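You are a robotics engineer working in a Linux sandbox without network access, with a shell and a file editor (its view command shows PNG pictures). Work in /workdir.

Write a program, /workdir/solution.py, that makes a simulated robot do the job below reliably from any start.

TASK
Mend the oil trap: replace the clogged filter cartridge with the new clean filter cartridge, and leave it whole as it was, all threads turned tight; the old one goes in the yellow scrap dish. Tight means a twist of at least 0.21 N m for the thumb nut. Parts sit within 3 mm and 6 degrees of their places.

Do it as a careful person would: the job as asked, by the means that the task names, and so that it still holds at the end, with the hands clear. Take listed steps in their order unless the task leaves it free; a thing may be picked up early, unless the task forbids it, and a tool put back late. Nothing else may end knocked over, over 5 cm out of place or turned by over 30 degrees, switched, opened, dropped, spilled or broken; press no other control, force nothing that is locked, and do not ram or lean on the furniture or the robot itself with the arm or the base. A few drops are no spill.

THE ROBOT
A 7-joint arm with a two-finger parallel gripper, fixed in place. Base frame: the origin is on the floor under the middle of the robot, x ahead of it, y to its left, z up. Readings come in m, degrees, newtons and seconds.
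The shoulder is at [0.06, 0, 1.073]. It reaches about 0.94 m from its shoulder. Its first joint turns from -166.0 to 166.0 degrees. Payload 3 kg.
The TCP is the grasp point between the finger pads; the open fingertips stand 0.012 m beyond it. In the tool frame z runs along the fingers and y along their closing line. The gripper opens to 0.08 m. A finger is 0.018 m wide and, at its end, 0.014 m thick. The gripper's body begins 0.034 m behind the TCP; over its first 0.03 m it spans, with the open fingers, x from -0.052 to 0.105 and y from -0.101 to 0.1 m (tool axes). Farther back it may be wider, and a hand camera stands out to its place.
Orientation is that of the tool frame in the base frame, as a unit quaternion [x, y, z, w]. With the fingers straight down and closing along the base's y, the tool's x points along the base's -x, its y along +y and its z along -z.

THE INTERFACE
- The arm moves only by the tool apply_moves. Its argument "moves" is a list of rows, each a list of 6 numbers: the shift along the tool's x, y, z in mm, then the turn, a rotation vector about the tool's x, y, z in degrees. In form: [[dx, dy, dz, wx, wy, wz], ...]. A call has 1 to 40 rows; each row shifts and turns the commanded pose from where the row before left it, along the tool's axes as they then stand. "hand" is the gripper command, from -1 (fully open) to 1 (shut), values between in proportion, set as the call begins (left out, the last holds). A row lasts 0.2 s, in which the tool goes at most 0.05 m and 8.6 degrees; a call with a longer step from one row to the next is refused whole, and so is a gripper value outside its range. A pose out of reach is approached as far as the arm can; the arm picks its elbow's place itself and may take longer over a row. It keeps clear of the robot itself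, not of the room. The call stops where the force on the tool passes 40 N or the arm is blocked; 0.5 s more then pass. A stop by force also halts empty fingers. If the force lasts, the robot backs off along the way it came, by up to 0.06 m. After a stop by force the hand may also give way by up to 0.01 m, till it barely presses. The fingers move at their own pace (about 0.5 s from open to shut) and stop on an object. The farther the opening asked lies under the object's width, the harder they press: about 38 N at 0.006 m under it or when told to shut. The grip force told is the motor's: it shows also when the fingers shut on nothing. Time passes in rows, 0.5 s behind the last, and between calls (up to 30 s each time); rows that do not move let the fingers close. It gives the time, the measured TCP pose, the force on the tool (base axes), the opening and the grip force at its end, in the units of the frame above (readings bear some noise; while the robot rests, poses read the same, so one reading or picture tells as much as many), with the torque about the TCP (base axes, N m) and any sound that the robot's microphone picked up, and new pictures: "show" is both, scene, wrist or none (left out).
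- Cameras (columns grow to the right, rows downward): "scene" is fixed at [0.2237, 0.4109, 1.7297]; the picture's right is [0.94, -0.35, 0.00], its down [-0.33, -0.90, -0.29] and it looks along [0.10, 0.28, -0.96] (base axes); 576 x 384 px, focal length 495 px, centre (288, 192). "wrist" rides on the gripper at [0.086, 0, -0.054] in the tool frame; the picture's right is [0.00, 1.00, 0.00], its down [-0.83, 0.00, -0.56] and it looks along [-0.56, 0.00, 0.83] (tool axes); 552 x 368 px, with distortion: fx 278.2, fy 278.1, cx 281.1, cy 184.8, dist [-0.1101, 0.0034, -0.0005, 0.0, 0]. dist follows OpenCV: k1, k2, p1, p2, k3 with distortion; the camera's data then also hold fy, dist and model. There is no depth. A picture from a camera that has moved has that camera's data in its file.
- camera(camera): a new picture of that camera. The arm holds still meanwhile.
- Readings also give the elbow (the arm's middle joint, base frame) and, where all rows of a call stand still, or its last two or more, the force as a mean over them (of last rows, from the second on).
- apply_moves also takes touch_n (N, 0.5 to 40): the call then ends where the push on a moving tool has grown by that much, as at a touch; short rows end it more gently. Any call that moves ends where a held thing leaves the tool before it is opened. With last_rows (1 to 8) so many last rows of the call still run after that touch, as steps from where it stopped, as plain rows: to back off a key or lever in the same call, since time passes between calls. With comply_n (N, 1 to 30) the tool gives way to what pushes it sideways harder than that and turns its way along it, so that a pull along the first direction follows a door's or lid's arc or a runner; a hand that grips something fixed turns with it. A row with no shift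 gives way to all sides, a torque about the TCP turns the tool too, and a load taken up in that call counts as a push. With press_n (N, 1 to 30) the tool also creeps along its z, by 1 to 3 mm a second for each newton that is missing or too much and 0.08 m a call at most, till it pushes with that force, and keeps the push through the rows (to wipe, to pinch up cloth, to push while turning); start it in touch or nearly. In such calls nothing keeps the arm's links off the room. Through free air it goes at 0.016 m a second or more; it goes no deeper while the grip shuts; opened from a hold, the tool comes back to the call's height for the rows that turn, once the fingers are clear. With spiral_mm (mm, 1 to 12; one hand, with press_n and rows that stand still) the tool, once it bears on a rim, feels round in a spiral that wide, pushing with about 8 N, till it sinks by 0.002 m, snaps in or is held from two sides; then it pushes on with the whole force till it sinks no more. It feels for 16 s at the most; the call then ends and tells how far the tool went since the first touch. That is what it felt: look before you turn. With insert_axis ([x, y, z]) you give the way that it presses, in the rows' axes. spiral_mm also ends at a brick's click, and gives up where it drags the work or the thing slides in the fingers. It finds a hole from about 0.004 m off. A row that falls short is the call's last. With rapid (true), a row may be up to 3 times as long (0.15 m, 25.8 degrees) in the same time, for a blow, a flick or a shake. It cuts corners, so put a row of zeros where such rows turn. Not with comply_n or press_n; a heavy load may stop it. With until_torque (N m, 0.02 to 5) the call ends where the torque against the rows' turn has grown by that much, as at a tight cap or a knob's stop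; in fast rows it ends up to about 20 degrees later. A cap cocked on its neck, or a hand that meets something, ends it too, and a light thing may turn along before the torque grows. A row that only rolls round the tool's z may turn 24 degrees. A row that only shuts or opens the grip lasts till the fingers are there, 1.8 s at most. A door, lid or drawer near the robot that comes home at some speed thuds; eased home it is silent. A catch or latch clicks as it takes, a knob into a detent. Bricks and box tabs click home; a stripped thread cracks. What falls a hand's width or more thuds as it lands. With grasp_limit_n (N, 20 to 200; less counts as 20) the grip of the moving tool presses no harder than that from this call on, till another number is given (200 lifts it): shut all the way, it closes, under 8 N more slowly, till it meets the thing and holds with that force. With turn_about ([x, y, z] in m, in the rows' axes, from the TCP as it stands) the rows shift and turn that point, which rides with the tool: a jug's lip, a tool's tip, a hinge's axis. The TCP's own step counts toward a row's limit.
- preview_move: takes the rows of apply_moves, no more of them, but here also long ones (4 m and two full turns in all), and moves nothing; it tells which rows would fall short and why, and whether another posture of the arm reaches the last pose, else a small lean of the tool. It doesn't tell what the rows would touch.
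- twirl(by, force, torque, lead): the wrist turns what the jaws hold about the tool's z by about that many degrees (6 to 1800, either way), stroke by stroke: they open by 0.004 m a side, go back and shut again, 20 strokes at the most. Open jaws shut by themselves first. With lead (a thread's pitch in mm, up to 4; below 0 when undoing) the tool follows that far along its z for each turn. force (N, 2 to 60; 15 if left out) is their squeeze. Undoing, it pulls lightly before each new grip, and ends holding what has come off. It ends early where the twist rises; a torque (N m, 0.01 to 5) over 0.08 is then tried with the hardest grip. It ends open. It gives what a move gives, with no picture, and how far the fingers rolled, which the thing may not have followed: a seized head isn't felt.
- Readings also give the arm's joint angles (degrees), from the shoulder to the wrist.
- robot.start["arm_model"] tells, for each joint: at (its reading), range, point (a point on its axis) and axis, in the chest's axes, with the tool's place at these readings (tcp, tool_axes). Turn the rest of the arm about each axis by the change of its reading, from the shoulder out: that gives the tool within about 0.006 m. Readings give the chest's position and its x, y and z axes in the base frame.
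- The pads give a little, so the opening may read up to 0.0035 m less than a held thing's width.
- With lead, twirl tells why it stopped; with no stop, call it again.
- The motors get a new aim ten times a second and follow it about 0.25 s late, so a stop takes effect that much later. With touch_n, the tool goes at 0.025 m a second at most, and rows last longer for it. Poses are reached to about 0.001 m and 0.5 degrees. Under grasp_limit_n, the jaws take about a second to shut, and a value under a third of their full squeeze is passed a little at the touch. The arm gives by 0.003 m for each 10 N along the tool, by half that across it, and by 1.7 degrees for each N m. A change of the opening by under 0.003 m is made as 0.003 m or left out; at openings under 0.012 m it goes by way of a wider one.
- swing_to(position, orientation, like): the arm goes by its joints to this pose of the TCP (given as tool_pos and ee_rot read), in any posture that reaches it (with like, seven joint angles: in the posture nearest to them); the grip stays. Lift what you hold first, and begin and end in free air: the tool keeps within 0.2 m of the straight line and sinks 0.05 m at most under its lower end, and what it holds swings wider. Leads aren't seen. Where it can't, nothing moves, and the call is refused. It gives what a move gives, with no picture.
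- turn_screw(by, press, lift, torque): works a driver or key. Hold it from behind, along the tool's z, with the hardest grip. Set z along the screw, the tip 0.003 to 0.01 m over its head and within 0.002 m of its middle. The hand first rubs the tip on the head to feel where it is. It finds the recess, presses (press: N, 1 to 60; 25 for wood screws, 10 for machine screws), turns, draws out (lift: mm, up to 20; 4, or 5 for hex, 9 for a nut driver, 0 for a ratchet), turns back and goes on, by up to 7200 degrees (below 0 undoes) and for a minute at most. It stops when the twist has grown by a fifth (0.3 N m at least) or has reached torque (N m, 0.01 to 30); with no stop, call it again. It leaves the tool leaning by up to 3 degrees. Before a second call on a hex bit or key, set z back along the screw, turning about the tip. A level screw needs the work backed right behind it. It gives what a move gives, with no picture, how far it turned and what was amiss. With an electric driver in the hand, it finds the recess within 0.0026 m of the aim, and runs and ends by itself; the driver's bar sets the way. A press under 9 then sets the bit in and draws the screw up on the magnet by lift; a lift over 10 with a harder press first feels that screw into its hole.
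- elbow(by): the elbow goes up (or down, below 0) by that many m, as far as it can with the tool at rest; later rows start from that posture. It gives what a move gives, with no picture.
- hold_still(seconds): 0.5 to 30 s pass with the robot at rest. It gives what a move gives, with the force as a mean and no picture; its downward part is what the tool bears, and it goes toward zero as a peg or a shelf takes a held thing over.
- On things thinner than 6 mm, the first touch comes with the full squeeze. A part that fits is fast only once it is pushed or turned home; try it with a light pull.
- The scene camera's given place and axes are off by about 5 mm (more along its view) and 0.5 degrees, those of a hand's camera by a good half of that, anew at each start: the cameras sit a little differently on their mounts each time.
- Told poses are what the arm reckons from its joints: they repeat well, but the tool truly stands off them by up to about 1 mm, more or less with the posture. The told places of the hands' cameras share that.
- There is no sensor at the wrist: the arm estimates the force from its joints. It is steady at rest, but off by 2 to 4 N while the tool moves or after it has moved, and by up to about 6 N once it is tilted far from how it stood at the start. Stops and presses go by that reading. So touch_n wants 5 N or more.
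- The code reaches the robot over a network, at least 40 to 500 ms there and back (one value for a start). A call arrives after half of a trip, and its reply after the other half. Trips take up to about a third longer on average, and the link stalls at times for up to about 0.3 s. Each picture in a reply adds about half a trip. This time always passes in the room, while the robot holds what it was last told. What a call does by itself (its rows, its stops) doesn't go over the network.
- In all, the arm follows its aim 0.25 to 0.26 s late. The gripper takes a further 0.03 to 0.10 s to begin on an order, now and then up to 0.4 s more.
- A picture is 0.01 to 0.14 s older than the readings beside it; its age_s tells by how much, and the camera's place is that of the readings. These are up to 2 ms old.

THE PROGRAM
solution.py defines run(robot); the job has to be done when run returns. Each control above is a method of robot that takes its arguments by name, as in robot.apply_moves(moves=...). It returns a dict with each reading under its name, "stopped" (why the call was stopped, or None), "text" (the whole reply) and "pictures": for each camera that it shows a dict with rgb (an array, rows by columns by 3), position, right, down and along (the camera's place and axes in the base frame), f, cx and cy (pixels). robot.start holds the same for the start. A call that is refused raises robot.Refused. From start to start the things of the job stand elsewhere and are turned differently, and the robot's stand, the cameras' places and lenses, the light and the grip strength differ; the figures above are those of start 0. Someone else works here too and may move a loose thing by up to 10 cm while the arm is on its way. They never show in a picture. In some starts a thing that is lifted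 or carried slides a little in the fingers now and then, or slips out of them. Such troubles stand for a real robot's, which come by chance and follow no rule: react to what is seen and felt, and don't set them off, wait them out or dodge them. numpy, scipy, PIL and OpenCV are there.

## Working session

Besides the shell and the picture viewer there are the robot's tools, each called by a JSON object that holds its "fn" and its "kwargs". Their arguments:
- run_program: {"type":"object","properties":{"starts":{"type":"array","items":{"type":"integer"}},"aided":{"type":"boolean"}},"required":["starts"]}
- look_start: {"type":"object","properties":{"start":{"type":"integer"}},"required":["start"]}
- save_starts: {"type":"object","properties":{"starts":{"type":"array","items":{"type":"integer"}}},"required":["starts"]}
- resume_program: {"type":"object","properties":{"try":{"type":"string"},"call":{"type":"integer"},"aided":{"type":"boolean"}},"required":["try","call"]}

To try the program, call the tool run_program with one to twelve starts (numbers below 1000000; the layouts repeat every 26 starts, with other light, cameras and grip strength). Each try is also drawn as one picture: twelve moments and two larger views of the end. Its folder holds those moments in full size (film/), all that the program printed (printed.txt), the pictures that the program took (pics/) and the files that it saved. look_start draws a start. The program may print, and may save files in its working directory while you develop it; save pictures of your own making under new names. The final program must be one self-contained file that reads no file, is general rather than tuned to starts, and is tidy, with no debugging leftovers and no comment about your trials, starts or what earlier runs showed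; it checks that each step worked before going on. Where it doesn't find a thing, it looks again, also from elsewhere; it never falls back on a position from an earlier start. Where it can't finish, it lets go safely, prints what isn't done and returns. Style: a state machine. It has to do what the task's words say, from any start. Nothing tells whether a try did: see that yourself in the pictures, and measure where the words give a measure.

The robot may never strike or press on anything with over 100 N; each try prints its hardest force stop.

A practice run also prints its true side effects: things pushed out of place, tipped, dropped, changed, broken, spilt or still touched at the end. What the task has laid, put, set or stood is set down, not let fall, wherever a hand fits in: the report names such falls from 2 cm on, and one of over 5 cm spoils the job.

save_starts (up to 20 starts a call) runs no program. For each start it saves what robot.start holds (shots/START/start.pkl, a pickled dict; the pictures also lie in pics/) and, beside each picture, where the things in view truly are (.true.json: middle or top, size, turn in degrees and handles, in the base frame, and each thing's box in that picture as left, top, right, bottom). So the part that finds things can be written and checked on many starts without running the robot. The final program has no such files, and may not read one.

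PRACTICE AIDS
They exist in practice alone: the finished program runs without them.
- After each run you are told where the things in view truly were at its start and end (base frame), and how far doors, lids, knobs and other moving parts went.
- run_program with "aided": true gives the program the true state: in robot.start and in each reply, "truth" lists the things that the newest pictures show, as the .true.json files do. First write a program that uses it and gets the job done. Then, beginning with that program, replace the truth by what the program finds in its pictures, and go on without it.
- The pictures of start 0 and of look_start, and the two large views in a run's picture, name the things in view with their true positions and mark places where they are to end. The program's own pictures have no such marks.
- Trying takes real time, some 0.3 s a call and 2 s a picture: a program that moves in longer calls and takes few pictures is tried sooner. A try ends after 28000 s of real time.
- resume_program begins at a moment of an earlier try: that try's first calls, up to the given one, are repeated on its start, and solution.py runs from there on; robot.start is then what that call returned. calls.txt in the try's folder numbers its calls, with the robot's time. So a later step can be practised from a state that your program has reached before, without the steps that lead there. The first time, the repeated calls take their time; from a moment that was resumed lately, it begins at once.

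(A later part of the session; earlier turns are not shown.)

```bash
cd /workdir && ls runs/102_start594 runs/102_start594/pics | head -80; cat src/g_eyes.py
```

```text
runs/102_start594:
calls.txt
film
film.png
log.txt
mat.pkl
pics
printed.txt
raw.pk
solution.py
st_000_SURVEY.pkl
st_002_CALIBRATE.pkl
st_013_READY_CARTRIDGE.pkl
st_029_RECOVER.pkl
st_030_READY_CARTRIDGE.pkl
st_035_RECOVER.pkl
st_036_READY_CARTRIDGE.pkl
st_041_RECOVER.pkl
st_042_READY_CARTRIDGE.pkl
st_048_RECOVER.pkl
st_049_READY_CARTRIDGE.pkl
st_054_RECOVER.pkl
st_055_READY_CARTRIDGE.pkl
st_059_RECOVER.pkl
st_060_READY_CARTRIDGE.pkl
st_066_RECOVER.pkl
st_067_READY_CARTRIDGE.pkl
st_072_GIVE_UP.pkl
v_002.pkl
v_008.pkl
v_011.pkl
v_013.pkl
v_016.pkl
v_019.pkl
v_022.pkl
v_026.pkl
v_029.pkl
v_032.pkl
v_035.pkl
v_038.pkl
v_041.pkl
v_045.pkl
v_048.pkl
v_051.pkl
v_054.pkl
v_057.pkl
v_063.pkl
v_069.pkl
v_075.pkl
v_079.pkl

runs/102_start594/pics:
000_scene.json
000_scene.png
000_wrist.json
000_wrist.png
002_scene.json
002_scene.png
010_wrist.json
010_wrist.png
014_wrist.json
014_wrist.png
017_wrist.json
017_wrist.png
021_wrist.json
021_wrist.png
025_wrist.json
025_wrist.png
029_wrist.json
029_wrist.png
035_wrist.json
035_wrist.png
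038_wrist.json
038_wrist.png
042_wrist.json
042_wrist.png
047_wrist.json
047_wrist.png
051_wrist.json
051_wrist.png


# ------------------------------------------------------------------ the eyes

SURROUNDINGS = Solid(0, 0, (0.39, 0.21), at=(0, -0.025))  # where things are looked for, in the board's frame
ROLLING_ROOM = 0.05  # a thing that has fallen is looked for so much farther out
SEARCH_STEP = 2.5  # px between the poses that a search tries
WIDE_STEP = 0.004  # the least distance between them in a wide search
TUMBLE_STEP = 0.005  # and the distance between them in a search through all attitudes
BOARD_BRIGHTNESS = (80, 120)  # grey levels of the board for which the paints are made
# Shares of a shape's crisp support: no need to look further; more than chance gives a free fit; enough to go by.
SURE, PLAIN_TO_SEE, FOUND = 0.85, 0.78, 0.6


class Eyes:
    """Finds the things in the cameras' pictures and notes their poses."""

    def __init__(self, robot, arm, bench):
        self.robot, self.arm, self.bench = robot, arm, bench
        self.corrections = {"scene": np.eye(4), "wrist": np.eye(4)}  # of the cameras' told places
        self.gains = {"scene": 1.0, "wrist": 1.0}
        self.depth_doubt = 0.006  # of the hand's camera, until it is calibrated

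    def view(self, camera="wrist"):
        view = View(self.robot.camera(camera=camera)["pictures"][camera])
        view.pose = view.pose @ self.corrections[camera]
        view.gain = self.gains[camera] = self.gain_for(view) or self.gains[camera]
        return view

    def gain_for(self, view):
        """The gain that gives the board its usual brightness; None where too little of it shows."""
        if self.bench.board.pose is None:
            return None
        pixels = view.project(carry(self.bench.board.pose, BOARD.spots))
        if view.covers(pixels).sum() < 16:
            return None
        light = np.percentile(view.sample(pixels[None, view.covers(pixels)])[..., 1], 40) + 1
        return float(np.clip(light, *BOARD_BRIGHTNESS) / light)

    def blockers(self, view, thing):
        """What may stand between a camera and a thing: the other things, and the hand or its fingers."""
        rides = close_by(view.pose, self.arm.pose, 0.15, np.inf)
        hand = Shape(finger_solids(self.arm.width)) if rides else hand_shape(FULL_OPENING)
        return [(hand, self.arm.pose), *self.bench.others(thing)]

    def best(self, view, thing, poses, spread, axes=np.eye(3), wary=False):
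        """Support, as a share of a crisp one, and pose of the best fit that begins at one of the poses."""
        fits, shape = [(0.0, None)], self.bench.whole(thing)
        for pose in poses:
            yaws = not shape.round or shape.lies(pose)
            support, pose = settle(view, shape, pose, np.multiply(spread, (1, 1, 1, 1, 1, yaws)), axes,
                                   self.blockers(view, thing))
            if wary and thing.shape in (CLEAN, CLOGGED, BOWL):
                support *= view.stands_out(shape, inverse(view.pose) @ pose[None])[0]
            fits.append((support, pose))
        support, pose = max(fits, key=lambda pair: pair[0])
        return support / shape.crisp, pose

    def match_board(self, view):
        ray = view.pose[:3, 2]
        centre = view.pose[:3, 3] + ray * (BOARD_TOP - view.pose[2, 3]) / ray[2]
        rough = likeliest(view, BOARD, grid(centre, 0.6, 0.02), yawed(range(0, 180, 6)), 5, 0.07, False)
        poses = [pose for near in rough for pose in likeliest(
            view, BOARD, grid(near[:3, 3], 0.04, 0.004), yawed(range(-10, 11), near[:3, :3]), 1)]
        return self.best(view, self.bench.board, poses, (0.01, 0.01, 0, 0, 0, 3))

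    def find_board(self, view):
        fits = []
        for gain in (1.0, 0.6, 1.6):
            view.gain = gain
            fits.append(self.match_board(view))
        support, pose = max(fits, key=lambda pair: pair[0])
        if support < FOUND:
            return False
        self.bench.board.put(pose if pose[:3, 1] @ (pose[:3, 3] - SHOULDER) > 0 else pose @ upright(0, 0, 0, 180))
        view.gain = self.gain_for(view) or 1.0
        self.bench.mat_views.append(view)
        return True

    def stances(self, view, thing, centre, step, swing):
        """For each way in which a thing can rest: its attitudes, and how high its middle then is."""
        shape = thing.shape
        if not shape.round:
            turns = np.arange(-swing, swing, np.degrees(step / shape.span))
            turns += 0 if thing.pose is None else bearing(thing.pose[:3, 0])
            on_edge = thing.fallen or thing.pose is not None and thing.lying
            return [(yawed(turns), shape.middle[2])] + [(yawed(turns - 90, LYING), shape.half_width)] * bool(on_edge)
        stances = [(yawed([0]), shape.middle[2])]
        if shape is NUT and thing.fallen:
            stances.append((yawed([0], tilted(180)), shape.middle[2]))
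        if shape in (CLEAN, CLOGGED) or shape is BOWL and (thing.fallen or thing.lying):
            turns = bearing(view.pose[:3, 3] - centre) + np.arange(-90, 90, np.degrees(step / shape.middle[2]))
            stances.append((yawed(turns, LYING), shape.half_width))
        return stances

    def search(self, view, thing, centre, reach, swing=90):
        """Support and pose of the best match for a thing at rest within reach of a point."""
        bench, shape, wide = self.bench, self.bench.whole(thing), reach > 0.05
        fine = SEARCH_STEP * length(view.pose[:3, 3] - centre) / view.focal[0]
        step = max(fine, WIDE_STEP * wide)
        points = grid(centre, reach, step)
        points[:, 2] = bench.floor(points, thing)
        points = points[SURROUNDINGS.beside(carry(inverse(bench.board.pose), points)) < ROLLING_ROOM * thing.fallen]
        nesting = [bench.dish, *bench.nuts * (thing is bench.bowl)]
        others = [other for other in bench.things if other.pose is not None and other not in nesting
                  and other.holder is not self.arm and not other.is_part_of(thing)]
        hand, tool = self.blockers(view, thing)[0]
        into = inverse(tool)
        points = points[~(hand.hides(carry(into, points + shape.middle), carry(into, view.pose[:3, 3]), 0.005) & wide)]
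        for other in others * (thing is not bench.trap):
            middles, eye = (carry(inverse(other.pose), point) for point in (points + shape.middle, view.pose[:3, 3]))
            points = points[(other.shape.distance(middles) > 0.005) & ~(other.shape.hides(middles, eye) & wide)]
        doubt = self.depth_doubt * (fine < 0.003)
        points = np.vstack([points + UP * height for height in np.unique(np.arange(-2, 3) * doubt * (not wide))])
        coarse = view.shrunk(fine / step)
        poses = [self.same_way(thing, pose) for attitudes, height in self.stances(view, thing, centre, step, swing)
                 for pose in likeliest(coarse, shape, points + UP * height, attitudes @ frame(-shape.middle),
                                       *((12, shape.span / 4) if wide else (4,)))
                 if all(gap(shape, pose, other.shape, other.pose) > -0.004 for other in others)]
        return self.best(view, thing, poses, (0.005, 0.005, doubt, 0, 0, 5), wary=wide)

    def grounded(self, view, thing, pose):
        """A pose that its fit has taken across the board's edge goes along the line of sight to the floor there."""
        middle = carry(pose, thing.shape.middle)
        rise, sight = self.bench.floor(middle, thing) - underside(thing.shape, pose), view.pose[:3, 3] - middle
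        return frame(sight * rise / sight[2]) @ pose if abs(abs(rise) - BOARD_THICKNESS) < 0.001 else pose

    def match(self, view, thing, centre=None, reach=0.13):
        """Support and pose of a thing where it was or, unless it is plainly there, round about. One view is too
        little to find a tumbled thing anew."""
        fits = [(0.0, None)]
        if thing.pose is not None:
            starts = [frame(shift) @ thing.pose for shift in grid(0, 0.003 * thing.shape.glass, 0.002)]
            height, tilt = (0.001, 1.5) if thing.askew else (self.depth_doubt, 0)
            fits.append(self.best(view, thing, starts, (0.003, 0.003, height, tilt, tilt, 2)))
            if thing.tumbled:
                return fits[-1]
            if fits[-1][0] < SURE or self.depth_doubt:
                fits.append(self.search(view, thing, thing.middle, 0.02, 8))
        if max(support for support, _ in fits) < (FOUND if thing.shape.glass else SURE):
            fits.append(self.search(view, thing, thing.middle if centre is None else centre, reach))
        support, pose = max(fits, key=lambda pair: pair[0])
        return support, self.grounded(view, thing, pose) if support and thing is not self.bench.trap else pose

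    def spot(self, view, thing, centre=None, reach=0.13):
        """Notes where a thing shows, and gives the support; 0 where it does not show."""
        support, pose = self.match(view, thing, centre, reach)
        if support < FOUND or thing.is_ruled_out(pose):
            return 0.0
        thing.put(pose)
        return support

    def perches(self, thing, centre, reach):
        """The points within reach at which a thing's middle can be while it touches the bench or another thing."""
        points = grid(centre, reach, TUMBLE_STEP)
        points[:, 2] = self.bench.floor(points)
        points = np.vstack([points + UP * height for height in np.arange(0, STUD_TOP + BAR.height, TUMBLE_STEP)])
        room = points[:, 2] - self.bench.floor(points)
        for shape, pose in self.bench.others(thing):
            room = np.minimum(room, np.maximum(shape.distance(carry(inverse(pose), points)), 0.01 * (shape is DISH)))
        return points[(room > 0.004) & (room < np.hypot(thing.shape.span, thing.shape.middle[2]) + TUMBLE_STEP)]

    def spot_tumbled(self, looks, thing, centre, reach):
        """Notes where a fallen thing shows, in whatever attitude, from views on different sides of a point. Gives
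        the support; 0 where it does not show."""
        shape = thing.shape
        starts = likeliest_tumbled([view.shrunk(0.7) for view, _ in looks], shape, self.perches(thing, centre, reach))
        starts += [pose for view, _ in looks for support, pose in [self.search(view, thing, centre, reach)] if support]
        fits = [settle_in(looks, shape, start) for start in starts]
        for support, pose in sorted(fits, key=lambda pair: -pair[0]):
            if support >= FOUND * shape.crisp and self.bench.could_be(thing, pose) and not thing.is_ruled_out(pose):
                thing.put(self.same_way(thing, pose))
                self.bench.bed(thing)
                return support / shape.crisp
        return 0.0

    def same_way(self, thing, pose):
        """Only a nut shows which end is its top. Other things stand upright unless they are known not to; if they
        lie, it is the end that it was, or the end that points away from where they have toppled."""
        if thing.shape is NUT:
            return pose
        origin = next(place for place in (thing.fallen_at, thing.pose, self.bench.board.pose) if place is not None)
        if thing.shape.lies(pose):
            top = origin[:3, 2] if lean(origin) > 45 else carry(pose, thing.shape.middle) - origin[:3, 3]
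        else:
            top = -UP if lean(origin) > 170 else UP
        return pose if pose[:3, 2] @ top > 0 else thing.shape.flipped(pose)

    def see_held(self, view, thing):
        """Notes how a thing sits in the fingers. Its weight may have drawn it down; that it has been knocked askew
        is believed only where nothing else fits."""
        if thing.shape.glass:
            return
        tool, spread = self.arm.pose, (0.0005, 0.0005, 0.0015, 0.3, 0.5, 0.3)
        sunk = np.outer(np.arange(-0.002, 0.018, 0.001), -tool[2, :3] * (1, 0, 1))
        askew = np.array([*product(np.arange(-0.012, 0.0121, 0.001), [0], np.arange(-0.006, 0.018, 0.001))])
        support, pose = self.best(view, thing, [thing.pose], spread, tool[:3, :3])
        for shifts, angles, least in ((sunk, [0], FOUND), (askew, range(-24, 25, 2), SURE)):
            if shifts is sunk or support < SURE:
                stances = [tool @ frame(axes=turn("y", angle)) @ thing.local for angle in angles]
                starts = likeliest(view, thing.shape, shifts @ tool[:3, :3].T, stances, 3, 0.002)
                other_support, other_pose = self.best(view, thing, starts, spread, tool[:3, :3])
                if other_support > max(least, support + 0.08):
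                    support, pose = other_support, other_pose
        if support >= FOUND:
            thing.put(pose, self.arm)

    def see_seated(self, view, part):
        """Whether a part shows where it is thought to sit on the trap."""
        support, pose = self.best(view, part, [part.pose], (0.001, 0.001, 0.001, 0, 0, 1))
        return support >= FOUND and close_by(pose, part.pose, 0.003)

    def see_fallen_in(self, view, part):
        """Whether a fallen part shows on its seat or caught a little above it; notes where."""
        trap = self.bench.trap
        seat = trap.pose @ part.seat
        starts = [raised(seat, height) for height in np.arange(0, 0.02, 0.0035)]
        support, pose = self.best(view, part, starts, (0.002, 0.002, 0.002, 0, 0, 1))
        if support < FOUND or length((pose - seat)[:2, 3]) > 0.006:
            return False
        part.put(pose, trap)
        return True

    def gauge(self, looks, nut):
        """Where a nut is on its stud, from views on different sides of it; None if it does not show."""
        def placed(view):
            return lambda x: inverse(view.pose) @ frame(x) @ nut.pose

        sightings = [Sighting(view, NUT, placed(view), [(shape, inverse(view.pose) @ pose) for shape, pose in blockers])
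                     for view, blockers in looks]
        fits = []
        for start in 0.0025 * np.vstack([np.zeros(3), np.eye(3), -np.eye(3)]):
            shift = fit(sightings, [0.003] * 3, (6, 4, 2, 2), start)
            fits.append((np.mean([sighting.support(shift) for sighting in sightings]), shift))
        support, shift = max(fits, key=lambda pair: pair[0])
        return frame(shift) @ nut.pose if support >= FOUND * NUT.crisp else None

    def calibrate(self, looks):
        """Finds how the hand's camera really sits, from views of the trap and where each of them puts it."""
        trap = self.bench.trap
        slopes = np.vstack([np.hstack([-view.pose[:3, :3], np.eye(3)[:, :2]]) for view, _ in looks])
        rough = np.linalg.lstsq(slopes, np.concatenate([pose[:3, 3] - UP * BOARD_TOP for _, pose in looks]), None)[0]
        start = upright(*rough[3:], BOARD_TOP, bearing(trap.pose[:3, 0]))

        def block(x):
            return start @ upright(x[6], x[7], 0, x[8])

        def placed(view):
            return lambda x: inverse(view.pose @ nudge(x[:6])) @ block(x)

        sightings = [Sighting(view, self.bench.whole(trap), placed(view)) for view, _ in looks]
        x = fit(sightings, [0.005] * 3 + [0.3] * 3 + [0.003, 0.003, 2], (8, 6, 4, 3, 2, 2), np.r_[rough[:3], [0] * 6])
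        if min(sighting.support(x) for sighting in sightings) < FOUND * BASE.crisp:
            return False
        self.corrections["wrist"] = self.corrections["wrist"] @ nudge(x[:6])
        self.depth_doubt = 0.0
        trap.put(block(x))
        for view, _ in looks:
            view.pose = view.pose @ nudge(x[:6])
            self.bench.mat_views.append(view)
        return True

    def align_scene(self, shift):
        """Moves the scene camera, and what it has found, by its error."""
        view = self.bench.mat_views[0]
        self.corrections["scene"] = self.corrections["scene"] @ frame(view.pose[:3, :3].T @ shift)
        view.pose = frame(shift) @ view.pose
        for thing in (self.bench.board, self.bench.dish, self.bench.clean):
            if thing.pose is not None:
                thing.put(frame(shift) @ thing.pose)
```

```bash
cd /workdir && cat src/f_bench.py
```

```text
# ----------------------------------------------------------------- the bench

HAND_ROOM, CARRYING_ROOM = 0.005, 0.009  # the least room round the hand at a planned pose, and on a low way
EASY_REACH = 0.75  # a thing that topples this far from the shoulder can still be taken up
MAT_MARGIN = 0.075  # the mat under the board shows round it by this much at most
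LEAFLET_FOOT = 0.19  # the leaflet stands at least this far behind the board's middle
LYING = tilted(90)
STAND_UP_PITCH = -28.0
TOPPLE = 14.0  # a hand that is short of room leaves out this much of a quarter turn, and the thing topples the rest
TILTS = {NUT: (0, TOPPLE, 90, 90 + TOPPLE, 180), CLEAN: (0, TOPPLE, 90), BOWL: (0, 90, 180)}  # for setting down
RIM_CLEARANCE = 0.0145  # a fallen thing may be gripped by its ends this much higher, as over the dish's rim
PUSH_OPENING, PUSH_LIFT, PUSH_STROKE = 0.04, 0.008, 0.03  # with which a finger pushes the bar over
BAR_OFFSETS = (0, 0.03, -0.03, 0.05, -0.05)  # from its middle, at which the loose bar may be gripped or touched
ROLLS = np.arange(ROLL_RANGE[0] + 5, ROLL_RANGE[1], 10)  # that are tried where the hand is free to turn


def thinned(places, count):
    """At most so many of the places: the first ones, and ever fewer of the later ones."""
    return places[np.unique(np.geomspace(1, len(places) + 1, count).astype(int))[:-1] - 1]


def crosswise(held):
    """Which of the tool's x (0) and y (1) runs across the axis of a round thing that is held so."""
    return int(abs(held[1, 2]) < 0.7)


def nearest_first(places, here):
    turned = np.abs(wrap(bearing(places[:, :3, 0].T) - bearing(here[:3, 0])))
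    return places[np.argsort(length((places - here)[:, :3, 3]) + 0.0007 * turned)]


class Thing:
    """A thing of the job. It rests on the bench, sits on the trap or is in the hand."""

    def __init__(self, name, shape, width=0.0, grip_height=0.0, seat=None, squeeze=200):
        self.name, self.shape, self.width, self.grip_height = name, shape, width, grip_height
        self.seat, self.squeeze = None if seat is None else frame(seat), squeeze
        self.holder, self.local = None, None
        self.fallen_at = None  # where it has dropped out of the fingers, until they have it true again
        self.misses = []  # where it was seen, but the fingers have shut on nothing
        self.outlined = not shape.glass  # whether its edges tell where the trap is, as they do until it is taken off

    @property
    def pose(self):
        """None as long as the thing has not been seen."""
        if self.holder is None:
            return self.local
        return None if self.holder.pose is None else self.holder.pose @ self.local

    @property
    def middle(self):
        return carry(self.pose, self.shape.middle)

    @property
    def lying(self):
        return self.shape.lies(self.pose)

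    @property
    def askew(self):
        return not close_by(self.pose, self.shape.levelled(self.pose), np.inf, 10 if self.shape is NUT else 5)

    @property
    def awry(self):
        """Whether a grip on it would not be true enough to fit it."""
        return self.askew or self.shape is NUT and lean(self.pose) > 45

    @property
    def fallen(self):
        return self.fallen_at is not None

    @property
    def tumbled(self):
        """Whether it is looked for in all attitudes; glass shows too faintly for that."""
        return self.fallen and not self.shape.glass

    def is_ruled_out(self, pose):
        """Whether the fingers have shut on nothing more than once where it would be at a pose."""
        return sum(length(carry(pose, self.shape.middle) - miss) < self.shape.half_width for miss in self.misses) > 1

    def is_endwise(self, tool):
        """Whether the fingers of a tool close on its end faces."""
        return abs(tool[:3, 1] @ self.pose[:3, 2]) > 0.7

    def width_for(self, tool):
        return self.shape.height if self.is_endwise(tool) else self.width

    def opening_for(self, tool):
        return min(FULL_OPENING, self.width_for(tool) + (0.019 if self.shape.glass else 0.014))

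    def follow(self, tool, pose):
        """Where a tool belongs now that was placed for the thing at another pose."""
        if self.shape.round and not self.lying:
            return frame((self.pose - pose)[:3, 3]) @ tool
        return self.pose @ inverse(pose) @ tool

    def put(self, pose, holder=None):
        self.holder, self.local = holder, pose if holder is None else inverse(holder.pose) @ pose

    @contextmanager
    def supposed_at(self, place):
        actual = self.holder, self.local
        self.put(place)
        yield
        self.holder, self.local = actual

    def is_part_of(self, thing):
        return thing is self or thing is self.holder


class Bench:
    """What is known of the things, and the choice of grips and places that this allows."""

    def __init__(self):
        self.board = Thing("board", BOARD)
        self.dish = Thing("scrap dish", DISH)
        self.trap = Thing("oil trap", BASE, 0.026, BAR_SEAT + 0.0135)
        self.clean = Thing("clean cartridge", CLEAN, 0.038, 0.041, UP * RECESS_FLOOR, 25)
        self.clogged = Thing("clogged cartridge", CLOGGED, 0.038, 0.041, UP * RECESS_FLOOR, 25)
        self.bowl = Thing("bowl", BOWL, 0.058, 0.049, UP * RECESS_FLOOR, 25)
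        self.bar = Thing("clamp bar", BAR, 0.026, 0.0135, UP * BAR_SEAT)
        self.nuts = [Thing(name, NUT, 0.028, 0.0145, (side * STUD_SPACING, 0, NUT_SEAT))
                     for name, side in (("first thumb nut", -1), ("second thumb nut", 1))]
        for part in (self.clogged, self.bowl, self.bar, *self.nuts):
            part.holder, part.local = self.trap, part.seat
        self.peg = Thing("board's peg", PEG, 0.024)
        self.peg.holder, self.peg.local = self.board, frame((0.162, -0.07, 0))
        self.things = [self.dish, self.trap, self.clean, self.clogged, self.bowl, self.bar, *self.nuts]
        self.mat_views = []
        self.blocked = []  # shapes and poses at which setting a thing down has failed
        self.barred = []  # leaning poses of the tool that the arm could not get into

    def others(self, thing):
        """The shapes and poses of all known things but this one and its parts."""
        return [(other.shape, other.pose) for other in self.things
                if not other.is_part_of(thing) and other.pose is not None]

    def whole(self, thing):
        """A thing's shape with the parts that sit on it."""
        shape = thing.shape
        for part in self.things:
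            if part.holder is thing:
                shape = shape.with_part(part.shape, part.local, part.outlined)
        return shape

    def fixtures(self, thing):
        """The board's peg, and the leaflet as near as it can be with the thing in front of it."""
        foot = LEAFLET_FOOT
        if thing.holder is None and thing.pose is not None:
            foot = max(foot, carry(inverse(self.board.pose) @ thing.pose, thing.shape.skin)[:, 1].max() + 0.006)
        return [(PEG, self.peg.pose), (LEAFLET, self.board.pose @ frame((0, foot, 0)))]

    def obstacles(self, thing):
        """What a thing and the hand at it keep clear of, with the clogged cartridge's future place."""
        to_come = self.dish_places()[:1] if self.clogged.holder is self.trap and thing is not self.clogged else []
        return self.others(thing) + self.fixtures(thing) + [(CLOGGED, place) for place in to_come]

    def inside(self, thing, points):
        """How far inside a thing's footprint the points lie."""
        return -thing.shape.solids[0].beside(carry(inverse(thing.pose), points))

    def floor(self, points, thing=None):
        """The height of what a thing would stand on at these points."""
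        overhang = 0.008 if thing is None else 0.6 * thing.shape.half_width
        height = BOARD_TOP - BOARD_THICKNESS * (self.inside(self.board, points) < -overhang)
        if thing not in (None, self.dish, self.trap):
            ledges = [(self.trap, BLOCK_TOP), (self.bar, BAR.height)] * thing.fallen
            for support, top in [(self.dish, DISH_FLOOR), *ledges]:
                if support.pose is not None and support is not thing:
                    height = np.where(self.inside(support, points) > 0, support.pose[2, 3] + top, height)
        return height

    def could_be(self, thing, pose):
        """Whether a thing at a pose would touch the bench or another thing, without being sunk in any of them."""
        skin, middle = carry(pose, thing.shape.skin), carry(pose, thing.shape.middle)
        gaps = [(skin[:, 2] - self.floor(skin).min()).min(), max(0, (skin[:, 2] - self.floor(skin)).min())]
        for shape, place in self.others(thing):
            room = min(gap(thing.shape, pose, shape, place) + 0.001,
                       shape.distance(carry(inverse(place), middle)) - 0.005)
            gaps.append(max(0, room) if shape is DISH else room)
        return -0.0035 < min(gaps) < 0.005

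    def bed(self, thing):
        """Takes a thing that seems nearly level for level, and one that seems nearly on the floor for on it."""
        if not thing.askew:
            pose = thing.shape.levelled(thing.pose)
            height = underside(thing.shape, pose) - self.floor(thing.middle, thing)
            thing.put(raised(pose, -height * (abs(height) < 0.004)))

    def on_mat(self, points):
        """Whether a picture has shown the bare mat at these points."""
        return np.max([view.sample(view.project(points), view.mat) for view in self.mat_views], 0) > 0.5

    def room(self, thing, tool, opening=None):
        """The room round the open hand at a thing, and round the wrist of a leaning one, counted up to 2 cm. The
        fingertips may seem to reach a little below a held thing."""
        hand = hand_shape(opening or thing.opening_for(tool))
        skin = carry(tool, hand.skin)
        behind_tips = skin[hand.skin[:, 2] < -0.03]
        lowest = skin[:, 2].min() + 0.0025 * (thing.holder not in (None, self.trap))
        gaps = [gap(hand, tool, shape, pose) for shape, pose in [*self.obstacles(thing), (BOARD, self.board.pose)]
                if summit(shape, pose) > lowest and length((pose - tool)[:2, 3]) < shape.span + 0.16]
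        if lean(tool) < 165:
            wrist = wrist_for(tool)
            gaps += [gap(WRIST, wrist, shape, pose) for shape, pose in self.others(thing)
                     if summit(shape, pose) > underside(WRIST, wrist) - 0.02]
        return min(0.02, (behind_tips[:, 2] - self.floor(behind_tips)).min(), *gaps)

    def roomiest(self, thing, tools, roll=45, opening=None):
        """Those poses of the tool that are in reach and leave room, the best first."""
        rated = [(self.room(thing, tool, opening), tool) for tool in tools
                 if in_reach(tool) and not any(close_by(tool, barred, 0.08, 20) for barred in self.barred)]
        rated.sort(key=lambda pair: abs(roll_of(pair[1]) - roll) * 2e-5 + abs(pair[1][2, 1]) * 0.03 - pair[0])
        return [tool for room, tool in rated if room >= HAND_ROOM]

    def grip(self, thing, heading, pitch):
        """The tool's pose for gripping a thing; a lying one is taken near its top or by both ends, by the upright
        hand with the fingertips higher than the board's peg. The hand tilts with a thing that is askew."""
        shape, axes, level = thing.shape, tool_axes(heading, pitch), thing.shape.levelled(thing.pose)
        if thing.lying:
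            above_axis = 0.0025 if abs(pitch) > 5 and shape.round else max(0.0025, 0.0235 - shape.half_width)
            along = shape.middle if thing.is_endwise(axes) else max(shape.height - 0.017, shape.height / 1.5) * UP
            point = carry(level, along) - above_axis * axes[:, 2]
        else:
            height = max(thing.grip_height, 0.0015 + np.abs(axes[2]) @ (0.009, 0, FINGERTIP))
            point = carry(level, shape.middle) - shape.middle + height * UP
        return thing.pose @ inverse(level) @ frame(point, axes)

    def grips(self, thing, steepest=40):
        """The grips that a thing allows where it is, the most upright first."""
        level, shifts = thing.shape.levelled(thing.pose), [np.zeros(3)]
        if not thing.shape.round:
            headings = bearing(level[:3, 0]) + np.array([0, 180])
        elif thing.lying:
            headings = bearing(level[:3, 2]) + np.arange(0, 360, 180 if thing.shape.glass else 90)
        else:
            headings = azimuth(thing.middle) + ROLLS
        if thing is self.bar and thing.holder is None:
            shifts = np.outer(BAR_OFFSETS, thing.pose[:3, 0])
        for pitch, shift in product(range(0, (10 if thing is self.trap else steepest) + 1, 10), shifts):
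            tools = [frame(shift) @ self.grip(thing, heading, way) for heading in headings for way in {pitch, -pitch}]
            higher = [raised(tool, RIM_CLEARANCE) for tool in tools
                      if thing.fallen and thing.is_endwise(tool) and thing.shape.half_width > RIM_CLEARANCE]
            yield from (tool for tool in self.roomiest(thing, tools) or self.roomiest(thing, higher)
                        if gap(hand_shape(thing.opening_for(tool)), tool, thing.shape, thing.pose) > 0.003)

    def touches(self, thing):
        """The poses at which one fingertip of the wide open hand lies on a thing, the most upright first. A leaning
        fingertip would wedge in the bore of a standing cartridge."""
        shape = thing.shape
        pitches = [0] if shape in (CLEAN, CLOGGED) and not thing.lying else (0, 20, -20, 40, -40, 55)
        peak = thing.middle + (shape.half_width * UP if thing.lying else shape.middle)
        if thing.askew and shape.round:
            peak = max(carry(thing.pose, shape.skin), key=lambda point: point[2])
        for pitch, offset in product(pitches, [0] if shape.round else BAR_OFFSETS):
            top, headings = peak + offset * thing.pose[:3, 0], azimuth(thing.middle) + ROLLS
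            if thing.lying and shape.round:
                headings = bearing(thing.pose[:3, 2]) + np.arange(0, 360, 180 if pitch else 10)
            tips = [(-0.009 * np.sign(pitch), side * (FULL_OPENING / 2 + 0.007), FINGERTIP) for side in (-1, 1)]
            tools = [frame(top, tool_axes(heading, pitch)) @ inverse(frame(tip))
                     for heading in headings for tip in tips]
            yield from self.roomiest(thing, tools, opening=FULL_OPENING)[:12]

    def righting_grips(self, thing):
        """The grips from which a swing of the hand stands a round thing up, or lays it down if it is on its head."""
        level = thing.shape.levelled(thing.pose)
        if not thing.shape.round or lean(level) < 45:
            return []
        if thing.lying:
            grips = [self.grip(thing, bearing(-level[:3, 2]), STAND_UP_PITCH + short) for short in (0, TOPPLE)]
            return self.roomiest(thing, grips[:1]) or self.roomiest(thing, grips[1:] * (thing is self.clean))
        pitch = STAND_UP_PITCH + 90 - TOPPLE * (thing.shape is NUT)
        return self.roomiest(thing, [self.grip(thing, heading, pitch) for heading in azimuth(thing.middle) + ROLLS])

    def push_over(self, thing):
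        """Where the stroke of the open hand begins and ends that tips the bar from its edge on to its underside, and
        where the bar then lies; None where there is no room for that."""
        if thing is not self.bar or thing.holder or not thing.lying or self.propped(thing):
            return None
        shape, way = thing.shape, -thing.pose[:3, 2]
        place = upright(*thing.pose[:3, 3] + shape.half_width * (way - UP), bearing(thing.pose[:3, 0]))
        if self.footing(shape, carry(place, shape.skin)[None])[0] > 0.02 \
                and all(gap(shape, place, *obstacle) > 0.012 for obstacle in self.obstacles(thing)):
            for grip in self.grips(thing, 0):
                stroke = [frame(PUSH_LIFT * UP + share * PUSH_STROKE * way) @ grip for share in (0, 1)]
                if len(self.roomiest(thing, stroke, opening=PUSH_OPENING)) == 2:
                    return *stroke, place
        return None

    def propped(self, thing):
        """Whether a loose thing has come to rest on something else, or leaning against it."""
        return thing.askew or underside(thing.shape, thing.pose) > self.floor(thing.middle) + DISH_FLOOR + 0.006

    def can_grip(self, thing, steepest=40):
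        return next(self.grips(thing, steepest), None) is not None

    def handy(self, thing):
        """Whether a thing stands where the upright hand can take it."""
        return not thing.lying and not self.propped(thing) and self.can_grip(thing, 0)

    def holds(self, thing, held, goal, roll=45):
        """The tool's poses that bring a thing, held so, to a goal; the best first."""
        spins = [0]
        if thing.shape.round and abs(goal[2, 2]) > 0.99:
            spins = roll - roll_of(goal @ inverse(held)) + np.arange(0, 360, 10)
        elif thing.shape.round:
            spins = np.array([0, 180]) - bearing(held[crosswise(held)])
        tools = goal @ yawed(spins) @ inverse(held)
        return self.roomiest(thing, tools, roll, thing.opening_for(thing.pose @ inverse(held)))

    def hold_like(self, thing, goal, tool):
        """The hold nearest to this pose of the tool that brings a held thing to a goal."""
        if thing.shape.round:
            axis = crosswise(thing.local)
            goal = goal @ upright(0, 0, 0, bearing(tool[:3, axis] @ goal[:3, :3]) - bearing(thing.local[axis]))
        return goal @ inverse(thing.local)

    def footing(self, shape, outlines):
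        """The room that the edges of the board, or of the mat, leave round each of a shape's outlines. On the mat,
        it counts for less toward the table's edge."""
        depth = self.inside(self.board, outlines)
        surroundings = outlines + 0.012 * (outlines - outlines.mean(1, keepdims=True)) / shape.span
        surroundings[..., 2] = BOARD_TOP - BOARD_THICKNESS
        on_mat = (depth.max(1) < -0.01) & (depth.min(1) > -MAT_MARGIN) & self.on_mat(surroundings).all(1)
        return np.where(on_mat, 0.021 + 0.1 * (MAT_MARGIN + depth.min(1)), np.minimum(0.05, 3 * depth.min(1)))

    def places(self, thing, tilt=0, taken=()):
        """Free places on the board or the mat for a thing at a tilt, the roomiest first."""
        shape = thing.shape
        points = grid(self.board.pose[:3, 3], 0.36, 0.01)
        points[:, 2] = self.floor(points)
        points = points[(radius(points) > 0.4) & (radius(points) < 0.78)]
        attitudes = yawed([0] if shape.round and tilt % 180 == 0 else range(0, 360, 15), tilted(tilt))
        places = posed(points - UP * underside(shape, attitudes[0] @ frame(-shape.middle)), attitudes)
        places = places @ frame(-shape.middle)
        skin = shape.skin[::len(shape.skin) // 24]
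        room = in_batches(lambda some: self.footing(shape, carry_all(some, skin)), places)
        places, room = places[room > 0.02], room[room > 0.02]
        outline = carry_all(places, skin)
        for other, pose in [*self.obstacles(thing), *self.blocked, *taken]:
            points = carry(inverse(pose), outline)
            for solid in other.solids:
                room = np.minimum(room, (solid.distance if lean(pose) > 45 else solid.beside)(points).min(1))
        far = np.maximum(radius(places[:, :3, 3]) - 0.7, 0)
        order = np.argsort(0.01 * length((places - self.trap.pose)[:, :2, 3]) + 0.3 * far - room)
        return places[order[room[order] > 0.012]]

    def righting_room(self, thing):
        """The room that the hand has for setting a thing right where it is, halved for a grip that falls short of
        a quarter turn. It is 0 where the thing can only be taken elsewhere, and less where not even that."""
        if self.push_over(thing):
            return np.inf
        for grip in self.righting_grips(thing):
            return self.room(thing, grip) / (2 if lean(grip) > 160 else 1)
        return 0.0 if self.can_grip(thing, 0) else -np.inf

    def reserve(self):
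        """The shapes and the future places of the large parts that are still to come off the trap."""
        taken = []
        for part in (self.bar, self.bowl):
            if part.holder is self.trap:
                taken += [(part.shape, place) for place in self.places(part, taken=taken)[:1]]
        return taken

    def parking(self, thing):
        """Places for a held thing, as upright as its grip allows, that leave room for the parts still to come off
        and for the clean cartridge. At each tilt, those where the hand is short of room come last."""
        taken, tool = self.reserve(), thing.holder.pose
        waiting = self.clean.holder is None and self.clean.pose is not None and self.handy(self.clean)
        for tilt, reserved in product(TILTS.get(thing.shape, (0, 90)), [taken, []] if taken else [[]]):
            narrow = []
            for place in thinned(self.places(thing, tilt, reserved), 1500 if tilt % 180 else 150):
                for hold in self.holds(thing, thing.local, place, roll_of(tool))[:1]:
                    room = self.room(thing, hold, thing.opening_for(tool))
                    with thing.supposed_at(thing.shape.levelled(place)):
                        if waiting and not self.handy(self.clean):
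                            continue
                        room = room if tilt < 45 else self.righting_room(thing)
                    if room > 2 * HAND_ROOM:
                        yield place
                    elif room >= 0:
                        narrow.append((round(room, 3), place))
            yield from (place for _, place in sorted(narrow, key=lambda pair: -pair[0]))

    def dish_places(self):
        """Places for a cartridge on the dish's floor: standing, from its middle toward the robot, or else lying."""
        feet = self.dish.pose[:3, 3] + DISH_FLOOR * UP + np.outer([0, 0.01, 0.02, 0.03], inward(self.dish.middle))
        lying = posed(feet[:1] + CLOGGED.half_width * UP, yawed(range(0, 360, 45), LYING)) @ frame(-CLOGGED.middle)
        return [frame(foot) for foot in feet if self.inside(self.dish, foot) > 0.032] + [*lying]

    def stud_reach(self, pose):
        return radius(carry(pose, [nut.seat[:3, 3] for nut in self.nuts])).max()

    def way_is_free(self, thing, place, fixed=()):
        """Whether a thing can go straight to a place without coming closer to the other things or the fixed ones."""
        path = [blend(thing.pose, place, share) for share in np.linspace(0, 1, 7)]
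        for other in [*self.others(thing), *fixed]:
            gaps = [gap(thing.shape, pose, *other) for pose in path]
            if gaps[-1] < 0.003 or min(gaps) < min(0.008, gaps[0], gaps[-1]) - 0.001:
                return False
        return True

    def can_slide(self, thing, place):
        """Whether a thing can slide straight to a place, staying on the board or on the mat."""
        depth, present = (self.inside(self.board, carry(pose, thing.shape.skin)).min() for pose in (place, thing.pose))
        if underside(thing.shape, place) > BOARD_TOP - BOARD_THICKNESS / 2:
            return depth > min(0, present) and self.inside(self.board, carry(place, thing.shape.middle)) > 0.01 \
                and self.way_is_free(thing, place, self.fixtures(thing))
        return depth > -MAT_MARGIN and self.way_is_free(thing, place, [*self.fixtures(thing), (BOARD, self.board.pose)])

    def trap_place(self):
        """The nearest place for the trap at which both nuts are well in reach, and from where it does not keep the
        hand from the clean cartridge. None if there is no such place."""
        here, footprint = self.trap.pose, BASE.solids[0].rim(0, 0.02)[0]
        places = nearest_first(posed(grid(here[:3, 3], 0.16, 0.01), yawed(range(-24, 25, 8), here[:3, :3])), here)
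        obstacles = self.obstacles(self.trap)
        for room, place in product((0.02, 0.01), places):
            if self.stud_reach(place) < 0.78 and self.inside(self.board, carry(place, footprint)).min() > 0.003 \
                    and all(gap(BASE, place, *obstacle) > room for obstacle in obstacles) \
                    and self.way_is_free(self.trap, place):
                with self.trap.supposed_at(place):
                    if self.can_grip(self.clean):
                        return place
        return None

    def peg_grip(self, point):
        """A grip with which the hand can take the board's peg to a point; None if there is none."""
        shift = frame(point - self.peg.middle)
        return next((grip for grip in self.grips(self.peg, 20) if in_reach(shift @ grip)), None)

    def can_carry(self, thing, start, goal):
        """Whether the hand can take what it holds straight from one pose of the tool to another."""
        for tool in (blend(start, goal, share) for share in np.linspace(1, 0.08, 12)):
            gaps = (gap(thing.shape, tool @ thing.local, *other) for other in self.others(thing))
            if not in_reach(tool) or self.room(thing, tool) < CARRYING_ROOM or min(gaps) < CARRYING_ROOM:
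                return False
        return True

    def low_way(self, thing, tool):
        """A handy place to which a round thing, held upright, can go straight and just above the board, and the
        tool's pose over it. Places on the board come before those on the mat. None if there is no such way."""
        if not thing.shape.round or lean(thing.pose) > 5:
            return None
        here = frame(thing.middle * (1, 1, 0))
        places = sorted(self.places(thing, 0, self.reserve()), key=lambda place: -place[2, 3].round(3))
        for place, spin in product(places, (0, 35, -35, 70, -70)):
            over = upright(*place[:2, 3], 0, spin) @ inverse(here) @ tool
            if length((over - tool)[:3, 3]) < 0.22 and self.can_carry(thing, tool, over):
                with thing.supposed_at(place):
                    if self.handy(thing) and (self.clean.holder or self.handy(self.clean)):
                        return place, over
        return None

    def way_in(self, thing, tool):
        """The tool's pose to which a held thing is lifted on a slant, in from the edge of the arm's reach as far as
        there is room. None for a thing that is well in reach."""
        ways = product(np.arange(radius(thing.middle) - EASY_REACH, 0.025, -0.02), (0.04, 0.08, 0.12))
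        goals = (frame(way * inward(thing.middle) + rise * UP) @ tool for way, rise in ways)
        return next((goal for goal in goals if self.can_carry(thing, tool, goal)), None)

    def way_out(self, thing):
        """A touch on a thing's top, and the nearest place where it is easily gripped to which that can draw it.
        A lying thing is drawn lengthways, so that it does not roll. None if there is no such way."""
        here, touches = thing.pose, [*islice(self.touches(thing), 40)]
        points = grid(here[:3, 3], 0.15, 0.012)
        if thing.lying and thing.shape.round:
            points = carry(here, np.outer(np.arange(-0.15, 0.15, 0.008), UP))
        for place in nearest_first(posed(points, [here]), here):
            if touches and self.can_slide(thing, place):
                with thing.supposed_at(place):
                    room = max((self.room(thing, grip) for grip in self.grips(thing, 40 * thing.lying)), default=0)
                if room > (1.4 if thing.lying else 2) * HAND_ROOM:
                    shifts = [frame((place - here)[:3, 3] * share) for share in np.linspace(1, 0.1, 7)]
                    for touch in touches:
                        if all(self.roomiest(thing, [shift @ touch], opening=FULL_OPENING) for shift in shifts):
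                            return touch, place
        return None

    def can_get_at(self, thing):
        return self.can_grip(thing) or self.way_out(thing) is not None
```

```bash
cd /workdir && python3 -c "
from PIL import Image
import glob
fs=['029','035','038','042','047','051']
ims=[Image.open(f'runs/102_start594/pics/{f}_wrist.png') for f in fs]
W,H=ims[0].size
s=Image.new('RGB',(3*W,2*H))
for i,im in enumerate(ims): s.paste(im,((i%3)*W,(i//3)*H))
s.save('/tmp/a.png')
"; sed -n 28,42p runs/102_start594/calls.txt | cut -c1-220; grep -n "!! TRUE" runs/10[0-2]_*/log.txt runs/09[6-9]_*/log.txt | grep -i cartridge | cut -c1-200 | head -60
```

```text
28 71.2 s apply_moves
29 71.3 s camera
30 78.5 s apply_moves
31 82.5 s apply_moves
32 82.6 s camera
33 84.4 s apply_moves
34 90.4 s apply_moves
35 90.5 s camera
36 97.3 s apply_moves
37 101.0 s apply_moves
38 101.1 s camera
39 102.8 s apply_moves
40 109.1 s apply_moves
41 109.2 s camera
42 116.2 s apply_moves
runs/101_start516/log.txt:32:[25 61] !! TRUE clean cartridge in hand [ 9.7 -0.1 11.4 -0.2] [0.607, 0.548, 0.753] 0 -94.0
runs/101_start516/log.txt:43:[31 77] !! TRUE clean cartridge in hand [ 2.2 -0.2  2.1 -0.1] [0.328, 0.548, 0.89] 0 -95.0
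runs/101_start557/log.txt:28:[22 62] !! TRUE clean cartridge in hand [ 5.2 -0.6 14.8  0.9] [0.588, 0.488, 0.753] 1 -76.0
runs/101_start557/log.txt:31:[24 64] !! TRUE clean cartridge in hand [-1.5 -0.4  2.2  0.7] [0.588, 0.488, 0.753] 1 -76.0
runs/102_start593/log.txt:184:[165 352] !! TRUE clean cartridge at rest [ 60.6 -33.3   0.    0. ] [0.338, 0.42, 0.753] 0 55.0
runs/102_start594/log.txt:31:[25 67] !! TRUE clean cartridge in hand [-15.6   1.8  19.8  57.5] [0.594, 0.573, 0.763] 58 -103.0
runs/102_start594/log.txt:35:[28 71] !! TRUE clean cartridge in hand [-16.6   2.1  18.2  60.8] [0.594, 0.572, 0.757] 61 -103.0
runs/102_start594/log.txt:46:[34 90] !! TRUE clean cartridge in hand [-18.2   1.8  17.8  66.9] [0.364, 0.575, 0.771] 67 -131.0
runs/102_start594/log.txt:57:[40 109] !! TRUE clean cartridge in hand [-20.7   2.3  17.5  72.6] [0.518, 0.577, 0.768] 73 -119.0
runs/102_start594/log.txt:63:[42 116] !! TRUE clean cartridge in hand [-19.2   1.4  18.4  68.8] [0.516, 0.577, 0.891] 69 -114.0
runs/102_start594/log.txt:70:[47 128] !! TRUE clean cartridge in hand [-23.2   0.6  16.3  80.6] [0.438, 0.579, 0.791] 81 -157.0
runs/102_start594/log.txt:81:[53 146] !! TRUE clean cartridge in hand [-24.6  -0.2  14.6  83.8] [0.319, 0.627, 0.784] 84 147.0
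runs/102_start594/log.txt:92:[59 167] !! TRUE clean cartridge in hand [-24.5  -1.3  15.4  81.5] [0.3, 0.567, 0.75] 82 151.0
runs/102_start594/log.txt:130:[83 248] !! TRUE clean cartridge in hand [-25.6  -0.7  14.4  87.9] [0.311, 0.491, 0.739] 88 121.0
runs/102_start595/log.txt:427:[390 761] !! TRUE clean cartridge at rest [ 21.2 -31.4  -0.   -0. ] [0.403, 0.671, 0.78] 0 -74.0
runs/096_start568/log.txt:14:[34 87] !! TRUE clean cartridge at rest [ -38.9 -107.1    0.     0. ] [0.58, 0.669, 0.753] 0 -155.0
runs/096_start568/log.txt:15:[34 87] !! TRUE clogged cartridge at rest [-64.8 -56.2  -0.    0. ] [0.354, 0.585, 0.78] 0 -19.0
runs/096_start568/log.txt:218:[214 512] !! TRUE clogged cartridge in hand [-0.8  0.3 19.2  1. ] [0.354, 0.586, 0.791] 1 -22.0
runs/096_start568/log.txt:220:[215 514] !! TRUE clogged cartridge in hand [-1.5 -0.2 60.9  1.9] [0.355, 0.586, 0.79] 2 -26.0
runs/096_start568/log.txt:224:[216 516] !! TRUE clogged cartridge at rest [ 1.4  0.7 37.   2. ] [0.355, 0.586, 0.79] 2 -26.0
runs/096_start568/log.txt:228:[219 520] !! TRUE clogged cartridge at rest [-0.7  0.3  0.9  2. ] [0.355, 0.586, 0.79] 2 -26.0
runs/096_start568/log.txt:238:[226 536] !! TRUE clogged cartridge in hand [ 0.1 -0.3 -1.3  2. ] [0.355, 0.586, 0.82] 2 -27.0
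runs/096_start568/log.txt:512:[474 1099] !! TRUE clean cartridge at rest [60.8 53.1 -0.  -0. ] [0.414, 0.638, 0.78] 0 -44.0
runs/096_start568/log.txt:513:[474 1099] !! TRUE clogged cartridge at rest [30.1 36.3 -0.   0. ] [0.328, 0.758, 0.757] 0 -5.0
runs/098_start562/log.txt:2:[178 351] !! TRUE clean cartridge at rest [379.2 115.9   0.    0. ] [0.486, 0.658, 0.753] 0 -88.0
runs/098_start562/log.txt:21:[204 440] !! TRUE clean cartridge at rest [245.3 106.2 -30.1 -84. ] [0.486, 0.658, 0.753] 0 -88.0
runs/098_start562/log.txt:26:[210 461] !! TRUE clean cartridge at rest [379.2 115.9   0.    0. ] [0.486, 0.658, 0.753] 0 -88.0
runs/098_start562/log.txt:31:[216 483] !! TRUE clean cartridge at rest [162.3  51.9 -90.6 -63.4] [0.486, 0.658, 0.753] 0 -88.0
runs/098_start562/log.txt:36:[222 510] !! TRUE clean cartridge at rest [379.2 115.9   0.    0. ] [0.486, 0.658, 0.753] 0 -88.0
runs/098_start562/log.txt:41:[228 531] !! TRUE clean cartridge at rest [-3.7 -1.4  0.3 -9.7] [0.486, 0.658, 0.753] 0 -88.0
```

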